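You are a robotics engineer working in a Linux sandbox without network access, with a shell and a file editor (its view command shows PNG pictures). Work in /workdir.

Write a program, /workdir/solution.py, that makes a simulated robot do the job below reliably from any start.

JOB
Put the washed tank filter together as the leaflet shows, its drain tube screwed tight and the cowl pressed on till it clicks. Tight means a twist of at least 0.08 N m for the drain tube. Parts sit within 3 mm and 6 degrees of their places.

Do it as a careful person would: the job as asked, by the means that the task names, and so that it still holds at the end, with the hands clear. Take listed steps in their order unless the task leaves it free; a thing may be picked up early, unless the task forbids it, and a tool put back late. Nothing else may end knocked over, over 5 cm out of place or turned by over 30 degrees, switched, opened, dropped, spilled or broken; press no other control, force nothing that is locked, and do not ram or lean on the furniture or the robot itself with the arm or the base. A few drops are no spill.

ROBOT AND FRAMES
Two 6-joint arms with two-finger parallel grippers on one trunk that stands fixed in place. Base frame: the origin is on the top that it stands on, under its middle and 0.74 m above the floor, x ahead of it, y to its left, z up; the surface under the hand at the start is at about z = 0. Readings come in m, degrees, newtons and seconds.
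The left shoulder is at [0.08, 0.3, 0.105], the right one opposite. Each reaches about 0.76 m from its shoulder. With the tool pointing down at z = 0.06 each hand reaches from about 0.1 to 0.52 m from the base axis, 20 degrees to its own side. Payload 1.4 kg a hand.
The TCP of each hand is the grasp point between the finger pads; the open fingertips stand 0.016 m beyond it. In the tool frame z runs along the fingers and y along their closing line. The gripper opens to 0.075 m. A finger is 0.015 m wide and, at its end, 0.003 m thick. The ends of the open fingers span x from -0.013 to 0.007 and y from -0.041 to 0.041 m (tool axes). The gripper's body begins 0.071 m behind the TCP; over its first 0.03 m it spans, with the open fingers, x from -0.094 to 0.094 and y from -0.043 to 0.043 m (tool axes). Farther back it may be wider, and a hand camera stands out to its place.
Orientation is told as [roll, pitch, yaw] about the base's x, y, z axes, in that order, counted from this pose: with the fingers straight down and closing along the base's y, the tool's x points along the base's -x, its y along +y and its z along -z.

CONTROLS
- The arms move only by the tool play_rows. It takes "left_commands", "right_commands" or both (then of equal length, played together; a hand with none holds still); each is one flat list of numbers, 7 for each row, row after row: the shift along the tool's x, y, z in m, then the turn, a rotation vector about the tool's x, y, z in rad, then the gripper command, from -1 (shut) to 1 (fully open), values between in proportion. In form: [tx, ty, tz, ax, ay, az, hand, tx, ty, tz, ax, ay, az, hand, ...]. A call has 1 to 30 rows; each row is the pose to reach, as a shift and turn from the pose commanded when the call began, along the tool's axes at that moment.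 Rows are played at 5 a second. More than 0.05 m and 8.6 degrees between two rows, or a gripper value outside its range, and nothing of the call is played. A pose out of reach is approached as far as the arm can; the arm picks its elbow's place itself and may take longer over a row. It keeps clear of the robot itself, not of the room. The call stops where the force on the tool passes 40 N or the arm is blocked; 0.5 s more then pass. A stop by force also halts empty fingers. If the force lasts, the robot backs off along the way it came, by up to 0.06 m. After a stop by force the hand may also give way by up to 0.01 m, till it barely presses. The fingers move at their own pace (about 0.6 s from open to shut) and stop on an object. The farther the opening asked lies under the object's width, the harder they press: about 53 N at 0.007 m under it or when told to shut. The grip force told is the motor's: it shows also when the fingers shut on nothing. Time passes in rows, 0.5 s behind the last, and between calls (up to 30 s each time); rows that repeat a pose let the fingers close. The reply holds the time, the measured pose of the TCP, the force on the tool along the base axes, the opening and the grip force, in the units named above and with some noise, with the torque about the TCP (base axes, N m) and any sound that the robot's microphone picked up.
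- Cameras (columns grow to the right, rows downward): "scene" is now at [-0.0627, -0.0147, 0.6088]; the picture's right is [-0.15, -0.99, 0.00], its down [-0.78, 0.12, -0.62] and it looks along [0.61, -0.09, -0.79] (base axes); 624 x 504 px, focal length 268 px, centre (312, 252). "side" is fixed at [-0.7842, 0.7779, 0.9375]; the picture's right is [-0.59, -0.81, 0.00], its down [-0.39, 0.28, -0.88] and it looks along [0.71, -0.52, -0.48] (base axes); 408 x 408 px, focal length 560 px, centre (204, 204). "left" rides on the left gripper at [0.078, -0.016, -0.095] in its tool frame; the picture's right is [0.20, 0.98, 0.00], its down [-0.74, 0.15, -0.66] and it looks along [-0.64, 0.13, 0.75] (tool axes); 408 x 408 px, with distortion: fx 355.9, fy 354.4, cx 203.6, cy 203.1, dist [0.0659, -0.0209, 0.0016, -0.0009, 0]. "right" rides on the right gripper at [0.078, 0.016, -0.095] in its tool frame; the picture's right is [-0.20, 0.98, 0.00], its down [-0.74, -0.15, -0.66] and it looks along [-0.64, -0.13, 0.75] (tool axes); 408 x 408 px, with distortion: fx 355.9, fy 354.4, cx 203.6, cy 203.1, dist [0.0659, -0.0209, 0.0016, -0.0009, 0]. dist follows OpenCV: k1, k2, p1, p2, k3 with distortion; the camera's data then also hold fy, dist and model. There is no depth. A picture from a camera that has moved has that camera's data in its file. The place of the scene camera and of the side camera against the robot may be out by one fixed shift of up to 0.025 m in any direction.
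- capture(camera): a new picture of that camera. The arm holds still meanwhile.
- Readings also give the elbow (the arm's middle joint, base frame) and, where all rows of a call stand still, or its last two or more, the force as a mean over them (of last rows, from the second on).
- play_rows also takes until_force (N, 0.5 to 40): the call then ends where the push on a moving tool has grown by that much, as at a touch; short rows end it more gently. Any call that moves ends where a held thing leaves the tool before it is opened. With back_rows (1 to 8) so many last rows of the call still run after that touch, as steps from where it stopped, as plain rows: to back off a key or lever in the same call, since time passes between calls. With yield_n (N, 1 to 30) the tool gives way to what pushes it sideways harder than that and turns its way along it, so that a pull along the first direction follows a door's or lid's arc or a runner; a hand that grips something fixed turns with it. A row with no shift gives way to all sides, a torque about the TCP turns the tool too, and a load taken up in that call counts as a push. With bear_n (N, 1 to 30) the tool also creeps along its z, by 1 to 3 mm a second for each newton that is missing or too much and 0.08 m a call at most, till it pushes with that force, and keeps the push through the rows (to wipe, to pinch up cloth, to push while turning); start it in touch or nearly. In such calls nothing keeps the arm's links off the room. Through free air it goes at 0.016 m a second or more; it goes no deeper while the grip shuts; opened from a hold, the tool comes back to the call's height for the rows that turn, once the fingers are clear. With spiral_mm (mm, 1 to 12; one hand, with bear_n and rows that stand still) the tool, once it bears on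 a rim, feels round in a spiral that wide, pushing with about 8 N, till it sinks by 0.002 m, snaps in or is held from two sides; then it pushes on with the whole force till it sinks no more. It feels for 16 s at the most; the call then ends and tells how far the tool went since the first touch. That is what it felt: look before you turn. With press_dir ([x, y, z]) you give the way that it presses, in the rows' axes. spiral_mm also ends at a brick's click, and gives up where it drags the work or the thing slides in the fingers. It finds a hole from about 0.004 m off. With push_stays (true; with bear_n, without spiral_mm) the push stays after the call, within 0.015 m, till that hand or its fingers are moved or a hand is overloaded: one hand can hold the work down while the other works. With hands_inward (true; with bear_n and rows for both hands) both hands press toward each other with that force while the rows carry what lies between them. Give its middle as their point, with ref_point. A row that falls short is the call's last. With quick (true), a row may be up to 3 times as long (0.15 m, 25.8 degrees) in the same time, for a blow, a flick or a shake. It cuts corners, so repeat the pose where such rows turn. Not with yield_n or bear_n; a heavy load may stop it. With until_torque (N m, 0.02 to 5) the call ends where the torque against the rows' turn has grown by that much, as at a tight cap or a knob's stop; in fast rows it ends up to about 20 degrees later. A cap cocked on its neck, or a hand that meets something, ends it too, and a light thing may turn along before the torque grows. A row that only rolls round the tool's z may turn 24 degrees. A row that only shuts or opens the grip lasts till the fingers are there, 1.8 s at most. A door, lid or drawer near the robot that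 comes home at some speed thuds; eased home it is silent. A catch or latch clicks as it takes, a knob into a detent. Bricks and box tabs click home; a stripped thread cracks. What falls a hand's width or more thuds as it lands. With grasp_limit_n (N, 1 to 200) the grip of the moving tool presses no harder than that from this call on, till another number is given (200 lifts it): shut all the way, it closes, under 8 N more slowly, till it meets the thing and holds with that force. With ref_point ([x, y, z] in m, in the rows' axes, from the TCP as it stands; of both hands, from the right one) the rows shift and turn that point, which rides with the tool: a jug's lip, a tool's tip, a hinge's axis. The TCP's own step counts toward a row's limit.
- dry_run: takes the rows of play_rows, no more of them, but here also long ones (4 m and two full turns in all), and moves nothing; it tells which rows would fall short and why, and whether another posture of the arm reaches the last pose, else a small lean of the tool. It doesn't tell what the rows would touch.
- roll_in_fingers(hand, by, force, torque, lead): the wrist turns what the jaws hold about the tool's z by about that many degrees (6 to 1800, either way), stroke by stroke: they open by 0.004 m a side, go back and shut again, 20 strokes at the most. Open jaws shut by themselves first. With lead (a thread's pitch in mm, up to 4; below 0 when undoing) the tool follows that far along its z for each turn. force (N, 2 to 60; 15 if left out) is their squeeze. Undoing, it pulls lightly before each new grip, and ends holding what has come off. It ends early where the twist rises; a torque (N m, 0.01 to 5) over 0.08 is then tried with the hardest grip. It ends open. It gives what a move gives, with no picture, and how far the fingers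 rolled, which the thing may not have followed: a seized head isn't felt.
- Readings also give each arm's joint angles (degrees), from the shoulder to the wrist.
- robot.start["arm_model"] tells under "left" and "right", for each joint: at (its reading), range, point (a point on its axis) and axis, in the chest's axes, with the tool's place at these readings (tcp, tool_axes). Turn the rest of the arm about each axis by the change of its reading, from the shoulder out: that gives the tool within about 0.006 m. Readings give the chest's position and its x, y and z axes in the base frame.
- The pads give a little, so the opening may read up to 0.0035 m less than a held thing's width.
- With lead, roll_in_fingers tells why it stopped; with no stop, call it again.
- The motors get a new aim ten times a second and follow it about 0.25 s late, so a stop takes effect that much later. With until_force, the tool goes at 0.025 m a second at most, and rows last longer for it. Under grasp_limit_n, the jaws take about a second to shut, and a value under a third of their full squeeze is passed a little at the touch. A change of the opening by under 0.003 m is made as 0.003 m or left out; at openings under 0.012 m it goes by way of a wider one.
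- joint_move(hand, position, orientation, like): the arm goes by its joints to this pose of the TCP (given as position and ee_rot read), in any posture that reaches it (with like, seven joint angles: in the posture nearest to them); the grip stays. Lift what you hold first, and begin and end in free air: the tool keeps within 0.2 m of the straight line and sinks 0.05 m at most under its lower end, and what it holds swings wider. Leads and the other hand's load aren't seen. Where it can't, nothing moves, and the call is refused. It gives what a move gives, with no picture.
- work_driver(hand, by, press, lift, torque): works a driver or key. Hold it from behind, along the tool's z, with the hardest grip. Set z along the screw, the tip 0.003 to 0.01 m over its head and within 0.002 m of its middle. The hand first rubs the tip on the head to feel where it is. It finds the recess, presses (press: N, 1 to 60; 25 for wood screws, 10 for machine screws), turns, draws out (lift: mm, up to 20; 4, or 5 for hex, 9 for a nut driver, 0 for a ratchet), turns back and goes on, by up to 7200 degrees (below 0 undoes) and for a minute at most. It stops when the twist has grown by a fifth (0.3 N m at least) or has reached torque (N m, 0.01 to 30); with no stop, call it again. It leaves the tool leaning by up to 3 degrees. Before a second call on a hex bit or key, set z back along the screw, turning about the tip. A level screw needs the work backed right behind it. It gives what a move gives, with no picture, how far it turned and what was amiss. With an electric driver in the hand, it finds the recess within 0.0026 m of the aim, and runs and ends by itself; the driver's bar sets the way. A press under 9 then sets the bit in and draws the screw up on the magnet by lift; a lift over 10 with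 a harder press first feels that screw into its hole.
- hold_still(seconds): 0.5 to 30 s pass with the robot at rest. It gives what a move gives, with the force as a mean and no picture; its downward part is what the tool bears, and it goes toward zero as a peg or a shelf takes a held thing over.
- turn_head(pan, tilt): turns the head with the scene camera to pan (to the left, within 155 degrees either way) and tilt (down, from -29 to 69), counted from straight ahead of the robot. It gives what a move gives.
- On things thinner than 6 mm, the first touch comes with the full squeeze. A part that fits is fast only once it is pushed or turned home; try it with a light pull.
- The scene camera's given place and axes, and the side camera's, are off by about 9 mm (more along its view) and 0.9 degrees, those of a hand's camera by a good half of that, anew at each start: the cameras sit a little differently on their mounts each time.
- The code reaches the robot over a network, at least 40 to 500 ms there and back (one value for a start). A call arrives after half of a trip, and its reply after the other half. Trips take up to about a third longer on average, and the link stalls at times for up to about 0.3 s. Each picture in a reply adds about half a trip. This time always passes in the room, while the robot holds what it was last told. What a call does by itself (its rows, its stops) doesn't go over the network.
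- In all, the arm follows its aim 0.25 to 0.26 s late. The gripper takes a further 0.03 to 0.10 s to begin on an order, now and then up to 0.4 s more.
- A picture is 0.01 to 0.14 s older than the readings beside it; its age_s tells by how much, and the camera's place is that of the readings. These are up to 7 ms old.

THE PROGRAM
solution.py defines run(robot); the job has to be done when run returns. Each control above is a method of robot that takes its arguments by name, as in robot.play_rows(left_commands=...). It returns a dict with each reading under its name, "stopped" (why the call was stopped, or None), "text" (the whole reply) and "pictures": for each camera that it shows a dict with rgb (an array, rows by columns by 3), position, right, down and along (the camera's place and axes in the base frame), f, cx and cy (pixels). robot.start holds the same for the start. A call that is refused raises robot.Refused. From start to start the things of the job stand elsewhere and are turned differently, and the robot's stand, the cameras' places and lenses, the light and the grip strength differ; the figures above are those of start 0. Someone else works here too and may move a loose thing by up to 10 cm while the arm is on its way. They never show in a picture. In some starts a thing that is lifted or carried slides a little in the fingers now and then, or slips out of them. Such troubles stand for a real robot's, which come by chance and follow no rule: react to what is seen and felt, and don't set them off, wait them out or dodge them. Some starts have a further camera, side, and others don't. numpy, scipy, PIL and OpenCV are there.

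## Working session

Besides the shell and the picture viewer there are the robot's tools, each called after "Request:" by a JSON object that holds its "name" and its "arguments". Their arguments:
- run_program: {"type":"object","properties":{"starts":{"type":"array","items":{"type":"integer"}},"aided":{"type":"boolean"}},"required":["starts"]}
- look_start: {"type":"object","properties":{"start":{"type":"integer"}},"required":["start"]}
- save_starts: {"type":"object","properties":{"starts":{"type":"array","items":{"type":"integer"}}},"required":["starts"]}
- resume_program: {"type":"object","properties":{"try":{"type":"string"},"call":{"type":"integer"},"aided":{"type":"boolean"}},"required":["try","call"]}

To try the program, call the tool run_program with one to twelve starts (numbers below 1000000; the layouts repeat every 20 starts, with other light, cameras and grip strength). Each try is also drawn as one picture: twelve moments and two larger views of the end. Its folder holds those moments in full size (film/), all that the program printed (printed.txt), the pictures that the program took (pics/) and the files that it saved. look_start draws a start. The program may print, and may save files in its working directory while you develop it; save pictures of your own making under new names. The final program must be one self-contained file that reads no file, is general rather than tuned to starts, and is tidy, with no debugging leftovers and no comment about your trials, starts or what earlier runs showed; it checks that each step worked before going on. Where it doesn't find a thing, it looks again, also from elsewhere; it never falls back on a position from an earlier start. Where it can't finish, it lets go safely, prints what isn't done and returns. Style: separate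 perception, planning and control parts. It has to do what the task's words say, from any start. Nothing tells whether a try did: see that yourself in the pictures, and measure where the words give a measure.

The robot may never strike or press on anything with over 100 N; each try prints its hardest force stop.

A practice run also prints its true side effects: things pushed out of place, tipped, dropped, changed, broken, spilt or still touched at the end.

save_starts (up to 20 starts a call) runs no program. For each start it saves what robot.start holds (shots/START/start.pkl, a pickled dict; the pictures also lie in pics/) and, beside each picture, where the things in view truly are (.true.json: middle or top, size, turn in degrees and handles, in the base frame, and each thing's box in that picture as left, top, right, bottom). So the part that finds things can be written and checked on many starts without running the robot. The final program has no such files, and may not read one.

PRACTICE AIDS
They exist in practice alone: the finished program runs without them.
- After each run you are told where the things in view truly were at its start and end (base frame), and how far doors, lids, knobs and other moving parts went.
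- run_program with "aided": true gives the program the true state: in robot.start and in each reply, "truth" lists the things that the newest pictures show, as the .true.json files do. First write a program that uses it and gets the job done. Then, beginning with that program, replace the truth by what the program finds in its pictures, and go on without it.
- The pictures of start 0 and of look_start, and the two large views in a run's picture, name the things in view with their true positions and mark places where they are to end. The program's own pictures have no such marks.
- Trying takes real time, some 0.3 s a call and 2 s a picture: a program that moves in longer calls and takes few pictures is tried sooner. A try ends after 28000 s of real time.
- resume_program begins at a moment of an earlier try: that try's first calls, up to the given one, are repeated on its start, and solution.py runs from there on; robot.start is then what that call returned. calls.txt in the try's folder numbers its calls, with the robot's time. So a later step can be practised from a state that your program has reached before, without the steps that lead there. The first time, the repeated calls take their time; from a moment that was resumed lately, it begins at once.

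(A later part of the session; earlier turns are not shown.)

```bash
cd /workdir && wc -l src/*.py && cat src/1_geometry.py
```

```text
  195 src/1_geometry.py
  229 src/2_models.py
  605 src/3_perception.py
  339 src/4_planning.py
  267 src/5_control.py
  310 src/6_job.py
 1945 total
"""Puts the tank filter together: seal, mesh filter, crumb basket, drain tube, cowl.

Perception fits edge models of the parts to the pictures and keeps one joint estimate of
where the parts, the cameras and the hands truly are. Planning picks a hand, a grasp and a
clear path. Control moves the soft arms by that estimate. The job strings the steps together
and checks each of them.
"""
import copy
import itertools
from collections import namedtuple

import cv2
import numpy as np
from scipy.spatial.transform import Rotation

MM = 1e-3
DEG = np.pi / 180
HANDS = ("left", "right")
UP = np.array([0.0, 0.0, 1.0])
FINGERS_DOWN = np.diag([-1.0, 1.0, -1.0])


class StepFailed(Exception):
    """A step could not be done; the text says why."""


class ThingLost(Exception):
    """A thing can't be found anywhere."""


def other_hand(hand):
    return HANDS[1 - HANDS.index(hand)]


# ======================================================================================
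# Geometry
# ======================================================================================

def turn(rotvec):
    return Rotation.from_rotvec(rotvec).as_matrix()


def turn_of(matrix):
    return Rotation.from_matrix(matrix).as_rotvec()


def about(axis, angle):
    """Rotations about one coordinate axis, for one angle or an array of them."""
    angle = np.asarray(angle, float)
    i, j = (axis + 1) % 3, (axis + 2) % 3
    out = np.zeros(angle.shape + (3, 3))
    out[..., axis, axis] = 1
    out[..., i, i] = out[..., j, j] = np.cos(angle)
    out[..., j, i] = np.sin(angle)
    out[..., i, j] = -np.sin(angle)
    return out


def pose(position=(0, 0, 0), rotation=np.eye(3)):
    position, rotation = np.asarray(position, float), np.asarray(rotation, float)
    out = np.zeros(np.broadcast_shapes(position.shape[:-1], rotation.shape[:-2]) + (4, 4))
    out[..., :3, :3], out[..., :3, 3], out[..., 3, 3] = rotation, position, 1
    return out


def spun(angle):
    return pose(rotation=about(2, angle))


def inverse(frame):
    return np.linalg.inv(frame)


def apply(frame, points):
    points = np.asarray(points, float)
    moved = points @ np.swapaxes(frame[..., :3, :3], -1, -2)
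    return moved + (frame[..., None, :3, 3] if points.ndim > 1 else frame[..., :3, 3])


def nudged(frame, change):
    """A frame shifted, and turned about its own origin, along its parent's axes."""
    return pose(frame[..., :3, 3] + change[..., :3], turn(change[..., 3:]) @ frame[..., :3, :3])


def difference(frame, reference):
    """The change that nudges the reference onto the frame."""
    swing = turn_of(frame[..., :3, :3] @ np.swapaxes(reference[..., :3, :3], -1, -2))
    return np.concatenate([frame[..., :3, 3] - reference[..., :3, 3], swing], -1)


def shifted(frame, shift):
    return pose(frame[..., :3, 3] + shift, frame[..., :3, :3])


def raised(frame, height):
    return shifted(frame, UP * height)


def between(start, end, shares):
    return nudged(start, np.multiply.outer(shares, difference(end, start)))


def unit(vectors):
    return vectors / (np.linalg.norm(vectors, axis=-1, keepdims=True) + 1e-12)


def swing_onto(source, target):
    """The smallest rotation that takes one direction onto another."""
    normal = np.cross(source, target)
    return turn(unit(normal) * np.arctan2(np.linalg.norm(normal), source @ target))


def unspun(frame, like):
    """The frame of a round thing, spun about its own axis to be as near to another frame as can be."""
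    return pose(frame[:3, 3], swing_onto(like[:3, 2], frame[:3, 2]) @ like[:3, :3])


def lean_of(frame):
    return np.arccos(np.clip(frame[2, 2], -1, 1))


def spread(shift, swing, axes=np.eye(3)):
    """The covariance of a frame from its doubts (mm and degrees) along three axes."""
    root = np.kron(np.eye(2), axes) * np.r_[np.ones(3) * shift * MM, np.ones(3) * swing * DEG]
    return root @ root.T


class Kinematics:
    """Closed-form kinematics of one arm; both arms use the right arm's signs for their joints."""

    def __init__(self, start, hand):
        model, used = start["arm_model"][hand], [0, 1, 3, 4, 5, 6]
        points = np.array(model["point"])[used] + start["chest position"]
        axes = unit(np.array(model["axis"])[used])
        at = np.radians(model["at"])[used]
        frame, rest = np.eye(4), []
        for point, axis, angle in zip(points, axes, np.radians([0, 0, 90, 90, 90, 0]) - at):
            rest.append(apply(frame, point))
            rotation = turn(axis * angle)
            frame = frame @ pose(point - rotation @ point, rotation)
        tcp = apply(frame, np.add(model["tcp"], start["chest position"]))
        wrist = np.array([rest[5][0], rest[5][1], rest[4][2]])
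        forearm = rest[3] - rest[2]
        self.base = np.array([rest[0][0], rest[0][1], rest[1][2]])
        self.offset = rest[1][0] - rest[0][0]
        self.upper = rest[2][2] - rest[1][2]
        self.fore = np.hypot(forearm[0], forearm[2])
        self.crook = np.arctan2(forearm[2], forearm[0])
        self.link = rest[3][2] - wrist[2]
        self.tool = FINGERS_DOWN @ (tcp - wrist)
        self.limits = np.radians(model["range"])[used]
        self.limits[0] = np.sort(self.limits[0] * np.sign(axes[0, 2]))
        self.limits[4] -= np.pi / 2

    def skeleton(self, joints):
        """Shoulder, elbow, forearm end and wrist."""
        joints = np.asarray(joints)
        pitch = np.cumsum(joints[..., 1:4], -1) - [0, self.crook, 0]
        lengths = [self.upper, self.fore, self.link]
        lead = np.zeros(joints.shape[:-1] + (1,))
        out = self.offset + np.concatenate([lead, np.cumsum(np.sin(pitch) * lengths, -1)], -1)
        high = np.concatenate([lead, np.cumsum(np.cos(pitch) * lengths, -1)], -1)
        return self.base + np.stack([out * np.cos(joints[..., :1]), out * np.sin(joints[..., :1]), high], -1)

    def forward(self, joints):
        joints = np.asarray(joints)
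        rotation = (about(2, joints[..., 0]) @ about(1, joints[..., 1:4].sum(-1) - np.pi) @ FINGERS_DOWN
                    @ about(0, joints[..., 4]) @ about(2, joints[..., 5]))
        return pose(self.skeleton(joints)[..., 3, :] + rotation @ self.tool, rotation)

    def solve(self, frames):
        """Joint angles for tool poses, and how far (rad) they stay from the arm's limits."""
        rotation = frames[..., :3, :3]
        wrist = frames[..., :3, 3] - rotation @ self.tool - self.base
        yaw = np.arctan2(wrist[..., 1], wrist[..., 0])
        behind = np.abs(yaw) > 125 * DEG
        yaw = np.where(behind, yaw - np.pi * np.sign(yaw), yaw)
        local = about(2, -yaw) @ rotation
        pitch = np.arctan2(local[..., 0, 2], local[..., 2, 2])
        pitch = np.where(pitch < -np.pi / 6, pitch + 2 * np.pi, pitch)
        side = -np.arcsin(np.clip(local[..., 1, 2], -1, 1))
        roll = np.arctan2(local[..., 1, 0], local[..., 1, 1])
        out = np.hypot(wrist[..., 0], wrist[..., 1]) * np.where(behind, -1, 1)
        out = out - self.offset - self.link * np.sin(pitch)
        high = wrist[..., 2] - self.link * np.cos(pitch)
        cosine = (out ** 2 + high ** 2 - self.upper ** 2 - self.fore ** 2) / (2 * self.upper * self.fore)
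        bend = np.arccos(np.clip(cosine, -1, 1))
        shoulder = np.arctan2(out, high) - np.arctan2(self.fore * np.sin(bend), self.upper + self.fore * np.cos(bend))
        elbow = bend + self.crook
        joints = np.stack([yaw, shoulder, elbow, pitch - shoulder - elbow, side, roll], -1)
        return joints, np.where(np.abs(cosine) < 1, self.margin(joints), -1.0)

    def margin(self, joints):
        free = np.minimum(joints - self.limits[:, 0], self.limits[:, 1] - joints).min(-1)
        return np.minimum(free, joints[..., 2] - self.crook - 10 * DEG)
```

```bash
cd /workdir && cat src/5_control.py
```

```text
# ======================================================================================
# Control
# ======================================================================================

class Arm:
    """Moves one soft arm so that its tool truly gets where it should."""

    ROW_SHIFT, ROW_TURN = 28 * MM, 7 * DEG
    FRICTION, SCATTER = 0.25 * DEG, 0.14 * DEG
    STIFFNESS = np.array([78, 78, 78, 20, 20, 20])

    def __init__(self, robot, world, hand):
        self.robot, self.world, self.hand = robot, world, hand
        self.kinematics = world.arms[hand]
        self.grip, self.pinch, self.clicks, self.reply = 1.0, None, 0, robot.start
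        self._lose_aim()

    @property
    def tool(self):
        return self.world.tool(self.hand)

    @property
    def gap(self):
        return self.world.gaps[self.hand]

    @property
    def fingertips(self):
        return apply(self.tool, [0, 0, FINGERTIP])

    @property
    def twist(self):
        """The torque with which something resists a clockwise turn of the tool about the vertical."""
        return self.reply[self.hand + "_wrist_torque"][2]

    def _lose_aim(self):
        """The aim is the reading at which the arm would rest without friction or contact."""
        self.aim, self.aim_doubt = self.world.joints[self.hand].copy(), (2 * self.FRICTION) ** 2

    def _learn_aim(self, moved):
        self.aim_doubt += (0.04 * DEG) ** 2 + (0.005 * moved) ** 2
        gain = self.aim_doubt / (self.aim_doubt + self.SCATTER ** 2)
        self.aim = self.aim + gain * (self.world.joints[self.hand] - self.aim)
        self.aim_doubt *= 1 - gain

    def _play(self, aims, grips=None, **options):
        """Plays aims as rows. True if the call ran to its end."""
        grips = [self.grip] * len(aims) if grips is None else grips
        steps = inverse(self.kinematics.forward(self.aim)) @ self.kinematics.forward(np.array(aims))
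        rows = np.c_[difference(steps, np.eye(4)), grips]
        self.reply = self.robot.play_rows(**{self.hand + "_commands": rows.ravel().tolist()}, **options)
        self.world.read(self.reply)
        self.aim, self.grip, stopped = np.array(aims[-1]), grips[-1], self.reply["stopped"] or ""
        self.clicks += any(sound in (self.reply.get("heard") or "") for sound in ("snap", "click"))
        if stopped:
            self._lose_aim()
        if self.pinch is not None and ("left the tool" in stopped or self.gap < self.pinch - 6 * MM):
            self.pinch = None
            raise StepFailed("the part slipped out of the fingers")
        return not stopped

    def _aims(self, postures):
        """The readings at which the arm truly has these postures."""
        world, hand = self.world, self.hand
        turning = np.diff([world.true_joints(hand)[0], *(posture[0] for posture in postures)])
        slack, aims = world.slack[hand], []
        for posture, change in zip(postures, turning):
            slack = np.clip(slack + change / (0.02 * DEG), -1, 1)
            reading = posture - world.joint_error(hand, posture, slack)
            aims.append(posture - world.joint_error(hand, reading, slack))
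        return np.array(aims)

    def _follow(self, postures, free=True, push=0.0, **options):
        """Passes through true postures. Each joint is led by its friction, and twice that just before the end.

        A free move must not be stopped; one in contact tells whether it ran to its end.
        """
        start, aims = self.world.joints[self.hand], self._aims(postures)
        leads = np.clip(np.diff([start, *aims], axis=0) * len(aims) / (0.08 * DEG), -1, 1) * self.FRICTION
        rows = self._loaded(np.array([*(aims + leads)[:-1], aims[-1] + 2 * leads[-1], aims[-1]]), push)
        arrived = all(self._play(rows[i:i + 30], **options) for i in range(0, len(rows), 30))
        if free and not arrived:
            raise StepFailed(f"the {self.hand} arm was {self.reply['stopped']}")
        if free:
            self._learn_aim(np.linalg.norm(aims[-1] - start))
        return arrived

    def _posture(self, goal):
        joints, margin = self.kinematics.solve(goal)
        if np.min(margin) < -3 * DEG:
            raise StepFailed("a pose is out of the arm's reach")
        return joints

    def travel(self, goal):
        """Goes to a pose by a clear way."""
        world, load = self.world, self.world.carried(self.hand)
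        room = Room(world, self.hand, self.gap, *load, carrying=bool(load))
        for posture in room.route(world.true_joints(self.hand), self._posture(goal)):
            start = world.true_joints(self.hand)
            frames = self.kinematics.forward(np.linspace(start, posture, 21))
            pace = np.abs(np.linalg.norm(difference(frames[1:], frames[:-1]).reshape(-1, 2, 3), axis=-1))
            count = int(20 * (pace / [self.ROW_SHIFT, self.ROW_TURN]).max()) + 2
            shares = np.r_[np.arange(count - 1) + 0.6, count - 1] / (count - 1)
            self._follow(start + np.outer(shares, posture - start))

    def move(self, goal, step=8 * MM, free=True):
        """Goes straight to a pose."""
        change = difference(goal, self.tool)
        count = int(max(np.linalg.norm(change[:3]) / step, np.linalg.norm(change[3:]) / (4 * DEG))) + 1
        self._follow(self._posture(between(self.tool, goal, np.arange(1, count + 1) / count)), free)

    def move_within_reach(self, goal):
        """Goes straight towards a pose, as far as the joints allow."""
        way = between(self.tool, goal, np.linspace(0, 1, 9))
        margins = self.kinematics.solve(way)[1]
        self.move(way[np.cumprod(margins >= min(margins[0], 2 * DEG)).sum() - 1])

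    def settle(self, goal, point=(0, 0, FINGERTIP), across=0.45 * MM, along=1.2 * MM):
        """Nudges the tool against its joints' friction until a point that rides with it is in place."""
        for leeway in np.linspace(1, 2, 8):
            miss = (apply(goal, point) - apply(self.tool, point)) / leeway
            swing = np.linalg.norm(difference(goal, self.tool)[3:])
            if np.hypot(*miss[:2]) < across and abs(miss[2]) < along and swing < 1.2 * DEG:
                return
            self.move(goal)

    def _loaded(self, aims, force):
        """The aims with which the arm bears down with this force where it is held at the given ones."""
        tips = self.kinematics.forward(aims[:, None] + 1e-6 * np.eye(7, 6, -1))[..., 2, :] @ [0, 0, FINGERTIP, 1]
        return aims - np.reshape(force, (-1, 1)) * (tips[:, 1:] - tips[:, :1]) / 1e-6 / self.STIFFNESS

    def press(self, goal, force):
        """Bears down on a pose with about this force, then takes the load off."""
        loaded = self._loaded(self._aims([self._posture(goal)]), force)[0]
        self._play([*np.linspace(self.aim, loaded, int(force / 3) + 4)[1:], loaded, loaded, loaded])
        self._play(np.linspace(self.aim, self.world.joints[self.hand], 4)[1:])
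        self.world.shake(self.hand)

    def swing(self, axis, tool, end, push=None, **options):
        """Takes a tool pose, given in a frame, round that frame's z axis from where it is to an angle.

        With a push the tool is in contact; then the result tells whether the turn ran to its end.
        """
        start = difference(inverse(axis) @ self.tool, tool)[5]
        angles = np.linspace(start, end, int(abs(end - start) / (7 * DEG)) + 2)[1:]
        postures = self._posture(axis @ spun(angles) @ tool)
        return self._follow(postures, push is None, push or 0.0, **options)

    def open(self, gap):
        self.pinch = None
        self._play([self.aim] * 2, [2 * min(gap, FULL_GAP) / FULL_GAP - 1] * 2)

    def grasp(self, width, force):
        """Shuts the fingers and checks that they meet something of this width."""
        self.pinch = None
        self._play([self.aim] * 3, [-1.0] * 3, grasp_limit_n=force)
        if abs(self.gap + 1 * MM - width) > 4 * MM:
            raise StepFailed(f"the fingers shut to {self.gap / MM:.0f} mm on a part of {width / MM:.0f} mm")
        self.pinch = self.gap


class Scout:
    """Aims the cameras to keep the world's estimate true, and finds what has gone astray."""

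    TABLE_MIDDLE, TABLE_SPAN, NEARBY = np.array([0.32, 0, 0]), 0.4, 0.13
    SURVEY = [np.array([x, y, 0]) for x in (0.18, 0.42) for y in (-0.3, -0.1, 0.1, 0.3)]

    def __init__(self, robot, world, arms):
        self.robot, self.world, self.arms, self.eyes = robot, world, arms, Eyes(world)
        self.oriented, self.picture = set(), None

    def is_parked(self, hand):
        return np.linalg.norm(difference(parking_pose(self.world, hand), self.arms[hand].tool)[:3]) < 40 * MM

    def park(self, *hands):
        for hand in hands:
            if not self.is_parked(hand):
                self.arms[hand].travel(parking_pose(self.world, hand))

    def use(self, hand):
        """Clears the other arm away. The first time, the hand gets its bearings from a safe height."""
        self.park(other_hand(hand))
        if hand not in self.oriented:
            self.oriented.add(hand)
            for name in filter(self.world.knows, ("sump", "board") if hand == "left" else ("board", "sump")):
                self.view(self.world.middle(name), 0.27, hands=[hand])
        return self.arms[hand]

    def look(self, camera):
        """Follows all things in a new picture and gives their qualities. One that has left its place is sought nearby."""
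        world = self.world
        self.picture = self.eyes.open(camera, self.robot.capture(camera=camera)["pictures"][camera])
        qualities = self.eyes.follow(self.picture)
        for name in world.carried(None):
            if name in qualities and max(qualities.get(member, 0) for member in (name, *world.carried(name))) <= Eyes.GOOD:
                stance, least = stance_of(world.frame(name)), max(Eyes.GOOD, qualities[name] + 0.2)
                found = self.eyes.find(self.picture, name, [stance], world.middle(name), self.NEARBY, least)
                qualities[name] = max(qualities[name], found)
        return qualities

    def watch(self, camera, *groups, least=Eyes.GONE):
        """Looks, and fails if a group of things that belong together has moved or doesn't show where it should."""
        frames = [self.world.frame(names[0]) for names in groups]
        qualities = self.look(camera)
        for names, before in zip(groups, frames):
            best = max((qualities[name] for name in names if name in qualities), default=Eyes.GOOD)
            shift, swing = np.linalg.norm(difference(unspun(self.world.frame(names[0]), before), before).reshape(2, 3), axis=1)
            if best <= least or (not self.world.holder(names[0]) and (shift > 15 * MM or swing > 15 * DEG)):
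                raise StepFailed(f"the {names[0]} is not where it was")

    def view(self, spot, distance, bearing=0.0, hands=HANDS):
        """Looks at a spot with the nearest empty hand that can."""
        for hand in sorted(hands, key=lambda hand: reach_cost(self.world, hand, pose(spot))):
            tool = None if self.world.carried(hand) else plan_view(self.world, hand, spot, distance, bearing)
            if tool is not None:
                self.use(hand).travel(tool)
                return self.look(hand)
        return {}

    def take_stock(self):
        """Finds the things as they are laid out."""
        world = self.world
        for hand in HANDS:
            self.eyes.calibrate(hand, self.robot.start["pictures"][hand])
        self.park(*HANDS)
        self.robot.turn_head(pan=3, tilt=56)
        self.look("scene")
        for name in THINGS:
            searches = [(["upright"], self.TABLE_MIDDLE, self.TABLE_SPAN)]
            if name == "tube" and world.knows("board"):
                searches = [(["upright"], apply(world.frame("board"), HOLDER.at), 10 * MM),
                            (["lying"], world.middle("board"), self.NEARBY)]
            elif name in PARTS and world.knows("board"):
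                searches = [(["upright"], world.middle("board"), self.NEARBY)]
            any(self.eyes.find(self.picture, name, *search) for search in searches)

    def locate(self, name):
        """Makes sure of a thing: where it is thought to be, else from the head, else with the hands' cameras."""
        world = self.world
        stances = [stance for stance in HOLDS if HOLDS[stance][name]] + ["stacked"] if name in PARTS else ["upright"]
        last = world.middle(name) if world.knows(name) else world.last_seen.get(name, self.TABLE_MIDDLE)
        survey = sorted(self.SURVEY, key=lambda spot: np.linalg.norm(spot - last))
        searches = [(last, self.NEARBY, None), (self.TABLE_MIDDLE, self.TABLE_SPAN, None)]
        searches += [(spot, 0.2, 0.32) for spot in (last * [1, 1, 0], *survey)]
        found = world.knows(name)
        while not (found and self._inspect(name, stances)):
            if not searches:
                raise ThingLost(f"the {name} can't be found")
            spot, span, distance = searches.pop(0)
            if name in PARTS:
                world.forget(name)
            if distance:
                self.view(spot, distance)
            else:
                self.park(*HANDS)
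                self.look("scene")
            found = self.eyes.find(self.picture, name, stances, spot, span)
        if name in PARTS and np.linalg.norm((world.frame(name) - world.frame("sump"))[:2, 3]) < 15 * MM:
            world.hand_over(name, "sump")

    def _inspect(self, name, stances):
        """Whether close looks from two sides bear a thing's place out."""
        world, distance = self.world, 0.2 if name in PARTS else 0.3
        self.view(world.middle(name), distance)
        return (self.eyes.find(self.picture, name, stances, world.middle(name), 40 * MM, least=0.5)
                and self.view(world.middle(name), distance, 50 * DEG).get(name, 0) > Eyes.GOOD)
```

```bash
cd /workdir && cat src/6_job.py
```

```text
# ======================================================================================
# The job
# ======================================================================================

class Job:
    """Fits the parts in the leaflet's order; after a setback it finds out how things stand and goes on."""

    # The pushes (N) that are tried in turn until a part is down on its seat.
    PUSHES = {"seal": (3,), "mesh": (12, 25), "basket": (8, 16), "tube": (4, 8), "cowl": (20, 30, 38)}
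    # Where (mm from the middle) a part is offered to an opening, in turn, until it goes in.
    OFFERS = ((0, 0, 0), (0, 0, 0), (1.4, 0, 0), (-1.4, 0, 0), (0, 1.4, 0), (0, -1.4, 0))
    TAMPING_FORCE = 35
    TIGHT_TWIST, STOP_TWIST = 0.11, 0.15
    THREAD_ANGLE, SCREWED_HEIGHT = 1080 * DEG, 17.5 * MM
    MOST_SETBACKS = 14

    def __init__(self, robot):
        self.troubles = (StepFailed, robot.Refused)
        self.world = World(robot.start)
        self.arms = {hand: Arm(robot, self.world, hand) for hand in HANDS}
        self.scout = Scout(robot, self.world, self.arms)
        self.to_do, self.tried_grasps = list(self.PUSHES), []
        self.setbacks_in_hand, self.clicked = 0, False

    def run(self):
        for setbacks in range(self.MOST_SETBACKS):
            try:
                self.recover() if setbacks else self.scout.take_stock()
                for name in ("board", "sump", *self.to_do):
                    if not self.world.knows(name):
                        self.scout.locate(name)
                while self.to_do:
                    self.fit(self.to_do[0])
                    self.to_do.pop(0)
                break
            except self.troubles as trouble:
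                print(f"Setback: {trouble}")
            except ThingLost as trouble:
                print(f"Giving up: {trouble}")
                break
        self.leave()
        print(f"Not done: the {', the '.join(self.to_do)}." if self.to_do else "The tank filter is together.")

    def fit(self, name):
        self.tried_grasps = [grasp for grasp in self.tried_grasps if grasp[0] == name]
        for _ in range(4):
            if not self.is_seated(name):
                self.bring(name)
        if not self.is_seated(name):
            raise StepFailed(f"the {name} doesn't get to its place")
        if name == "seal":
            self.tamp_seal()
        elif name == "tube":
            self.screw_tube()

    def misfit(self, name):
        """A part's frame in that of its seat."""
        return inverse(seat_of(self.world, name).frame) @ self.world.frame(name)

    def is_down(self, name, height=4 * MM):
        miss = self.misfit(name)
        in_place = np.hypot(*miss[:2, 3]) < (4 if name == "seal" else 7) * MM and miss[2, 3] < height and lean_of(miss) < 6 * DEG
        return in_place and (name != "cowl" or self.clicked)

    def is_seated(self, name):
        return self.world.carriers[name] == "sump" and self.is_down(name)

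    # ---- moving a part ----

    def bring(self, name):
        """Takes a part to its seat, or to a rest where it can be grasped better."""
        world = self.world
        if not world.holder(name):
            self.scout.look("scene")
            grasp, seat = plan_next_move(world, name, [grasp[1:] for grasp in self.tried_grasps])
            self.pick(name, grasp)
            self.put(name, None if seat.mouths else seat)
        elif self.setbacks_in_hand < 2:
            self.put(name)
        else:
            self.put_aside()

    def pick(self, name, grasp):
        world, scout = self.world, self.scout
        planned = world.frame(name)
        arm = scout.use(grasp.hand)

        def hold():
            return unspun(world.frame(name), planned) @ grasp.tool

        self.tried_grasps.append((name, grasp.hand, hold()))
        arm.open(opening_for(grasp.width))
        arm.travel(backed(hold(), APPROACH))
        scout.watch(arm.hand, [name], least=Eyes.GOOD)
        arm.move(backed(hold(), 14 * MM))
        scout.watch(arm.hand, [name])
        arm.move(hold(), step=4 * MM)
        arm.settle(hold(), across=0.8 * MM)
        scout.watch(arm.hand, [name])
        arm.grasp(grasp.width, grasp.force)
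        world.hand_over(name, arm.hand)
        world.loosen(name, 1, 1)
        self.setbacks_in_hand = 0
        scout.look(arm.hand)
        self.lift(name)
        self.check_hold(name)

    def lift(self, name):
        """Raises a held part straight up, till it is out of the stack if it is in it."""
        arm, foot = self.arms[self.world.holder(name)], self.world.frame(name)[:3, 3]
        below = seat_of(self.world, name).mouths[0][:3, 3] - foot
        arm.move_within_reach(raised(arm.tool, max(LIFT, below[2] + HOVER if np.hypot(*below[:2]) < 20 * MM else 0)))

    def check_hold(self, name, *others):
        """Looks how a held part lies in the fingers now, and at other groups of things."""
        self.world.loosen(name, [1, 0.3, 1], [0.5, 2, 0.5])
        self.scout.watch(self.world.holder(name), [name], *others)

    def put(self, name, rest=None):
        """Lowers a held part onto its seat, or onto a rest, and leaves it there."""
        world, scout = self.world, self.scout
        arm = scout.use(world.holder(name))
        opening = opening_for(arm.gap)

        def seat():
            return rest or seat_of(world, name)

        def tool_for(frame):
            return frame @ SPINS[costs.argmin()] @ inverse(world.local(name))

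        costs = placing_costs(world, arm.hand, name, world.local(name), opening, seat())
        if not np.isfinite(costs.min()):
            raise StepFailed(f"the {name} can't be put in as it is held")
        arm.travel(tool_for(raised([*seat().mouths, seat().frame][0], HOVER)))
        scout.watch("scene", stack_of(world))
        self.check_hold(name, stack_of(world))
        clicks = arm.clicks
        for index in range(len(seat().mouths))[-2:]:
            self.enter(name, index, tool_for)
        arm.move(tool_for(seat().frame), step=5 * MM, free=False)
        for force in (2,) if rest else self.PUSHES[name]:
            arm.press(tool_for(seat().frame), force)
            self.clicked = name == "cowl" and arm.clicks > clicks
            world.loosen(name, [1, 0.3, 1], [0.5, 2, 0.5])
            scout.look(arm.hand)
            if self.is_down(name, 2 * MM):
                break
        if not rest and not self.is_down(name):
            raise StepFailed(f"the {name} doesn't go home")
        world.hand_over(name, None if rest else "sump")
        arm.open(opening)
        world.loosen(name, [1, 1, 2], [1.5, 1.5, 0])
        arm.move_within_reach(backed(arm.tool, APPROACH))
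        scout.watch(arm.hand, [name])

    def enter(self, name, index, tool_for):
        """Lines a held part's foot up with one of the openings over its seat, and feels it in."""
        world = self.world
        arm = self.arms[world.holder(name)]

        def mouth():
            return seat_of(world, name).mouths[index]

        depth = min(9 * MM, mouth()[2, 3] - seat_of(world, name).frame[2, 3])
        for offer in np.array(self.OFFERS) * MM:
            arm.move(tool_for(shifted(mouth(), offer + 5 * MM * UP)), step=5 * MM)
            for _ in range(2):
                self.scout.watch(arm.hand, [name], stack_of(world))
                arm.settle(tool_for(shifted(mouth(), offer + 2.5 * MM * UP)), world.local(name)[:3, 3])
            arm.move(tool_for(shifted(mouth(), offer - depth * UP)), step=3 * MM, free=False)
            self.check_hold(name)
            if world.frame(name)[2, 3] - mouth()[2, 3] < min(5.5 * MM, depth / 2 + 3 * MM) - depth:
                return
        raise StepFailed(f"the {name} doesn't go into its opening")

    # ---- making a part fast ----

    def tamp_seal(self):
        """Presses the seal down its groove with both fingertips, crosswise, till it lies low both ways."""
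        world, scout, tool, low = self.world, self.scout, None, 0

        def over(height):
            return level(world, "sump", height) @ tool

        for _ in range(5):
            hand, tool = plan_tamping(world, tool)
            arm = scout.use(hand)
            arm.open(SEAL_TOP.width * MM)
            arm.travel(over(40))
            scout.watch(hand, stack_of(world))
            arm.move(over(20))
            scout.watch(hand, stack_of(world))
            arm.settle(over(19))
            world.forget("seal")
            arm.move(over(4), step=4 * MM, free=False)
            arm.press(over(0), self.TAMPING_FORCE)
            height = arm.fingertips[2] - world.frame("sump")[2, 3]
            arm.move(over(40))
            if height < 16 * MM:
                raise StepFailed("the seal is not in its groove")
            low = low + 1 if height < 25 * MM else 0
            if low == 2:
                return
        raise StepFailed("the seal doesn't go down")

    def screw_tube(self):
        """Turns the tube by its knurl, stroke by stroke, till it is down and bears the twist."""
        world, scout = self.world, self.scout
        hand, tool, angle = plan_strokes(world)
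        arm, force, turned = scout.use(hand), KNURL.force, 0.0

        def ready():
            return level(world, "sump", 0) @ spun(angle / 2) @ tool

        def is_low():
            return world.local("tube")[2, 3] < self.SCREWED_HEIGHT

        arm.open(FULL_GAP)
        arm.travel(backed(ready(), APPROACH))
        scout.watch(hand, stack_of(world))
        arm.move(backed(ready(), 14 * MM))
        scout.watch(hand, stack_of(world))
        arm.move(ready())
        for _ in range(int(2.5 * self.THREAD_ANGLE / angle)):
            push = 2 if is_low() or turned < self.THREAD_ANGLE * 0.7 else 6
            stopped = not self.stroke(arm, tool, angle / 2, -angle / 2, force, push, until_torque=self.STOP_TWIST)[0]
            turned += 0 if stopped else angle
            if is_low() and (stopped or turned > 1.2 * self.THREAD_ANGLE):
                if self.nip(arm, tool, force) > self.TIGHT_TWIST:
                    arm.move_within_reach(backed(arm.tool, APPROACH))
                    return
                force = min(force + 3, 2 * KNURL.force)
            elif stopped:
                self.stroke(arm, tool, -angle / 2, angle / 2, force, 2)
        raise StepFailed("the tube doesn't get tight")

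    def stroke(self, arm, tool, start, end, force, push, **options):
        """Turns the tube from one angle to another and lets go under load. Gives whether it got there, and the twist."""
        axis = level(self.world, "sump", 0)
        arm.swing(axis, tool, start)
        arm.settle(axis @ spun(start) @ tool, across=0.8 * MM)
        arm.grasp(KNURL.width * MM, force)
        arrived, twist = arm.swing(axis, tool, end, push, **options), arm.twist
        arm.open(opening_for(KNURL.width * MM))
        self.world.loosen("tube", [0.3, 0.3, 1.5], [0.5, 0.5, 0])
        self.scout.watch(arm.hand, stack_of(self.world))
        return arrived, twist

    def nip(self, arm, tool, force):
        """A short turn in which the fingers slip on a tight tube. Gives its twist beyond that of the same turn in the air."""
        for angle in (15 * DEG, -15 * DEG):
            arm.swing(level(self.world, "sump", 0), tool, angle)
        idle = arm.twist
        return self.stroke(arm, tool, 15 * DEG, -15 * DEG, force, 2)[1] - idle

    # ---- setbacks and the end ----

    def withdraw(self):
        """Gets the hands clear of what they are in or on. A part that has slipped out counts as lost."""
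        for hand, arm in self.arms.items():
            for name in self.world.carried(hand) if arm.pinch is None else ():
                self.world.forget(name)
            if self.scout.is_parked(hand):
                continue
            if self.world.carried(hand):
                self.lift(*self.world.carried(hand))
            else:
                arm.open(opening_for(arm.gap) if arm.grip < -0.99 and arm.gap > 3 * MM else arm.gap)
                arm.move_within_reach(backed(arm.tool, APPROACH))

    def recover(self):
        """Finds out how things stand; what has been knocked off the stack is to be done again."""
        world, scout = self.world, self.scout
        self.setbacks_in_hand += 1
        self.withdraw()
        scout.park(*HANDS)
        qualities = scout.look("scene")
        for name in ("board", "sump"):
            if not world.knows(name) or qualities.get(name, 1) <= Eyes.GOOD:
                scout.locate(name)
        fitted = [name for name in self.PUSHES if name not in self.to_do and world.knows(name)]
        qualities = scout.view(world.middle(fitted[-1]), 0.25) if fitted else {}
        for name in fitted:
            if qualities.get(name, 1) < Eyes.GONE:
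                scout.locate(name)
                if not self.is_seated(name):
                    self.to_do = list(self.PUSHES)[list(self.PUSHES).index(name):]
                    break
        if not world.holder(self.to_do[0]):
            scout.locate(self.to_do[0])

    def put_aside(self):
        for hand in HANDS:
            for name in self.world.carried(hand):
                self.put(name, plan_rest(self.world, name, opening_for(self.arms[hand].gap)))

    def leave(self):
        """Puts down what is still held and takes the hands away, each as far as it can be done."""
        steps = [self.withdraw, self.put_aside] if self.to_do else []
        for step in (*steps, lambda: self.scout.park(*HANDS)):
            try:
                step()
            except self.troubles as trouble:
                print(f"Setback: {trouble}")


def run(robot):
    Job(robot).run()
```

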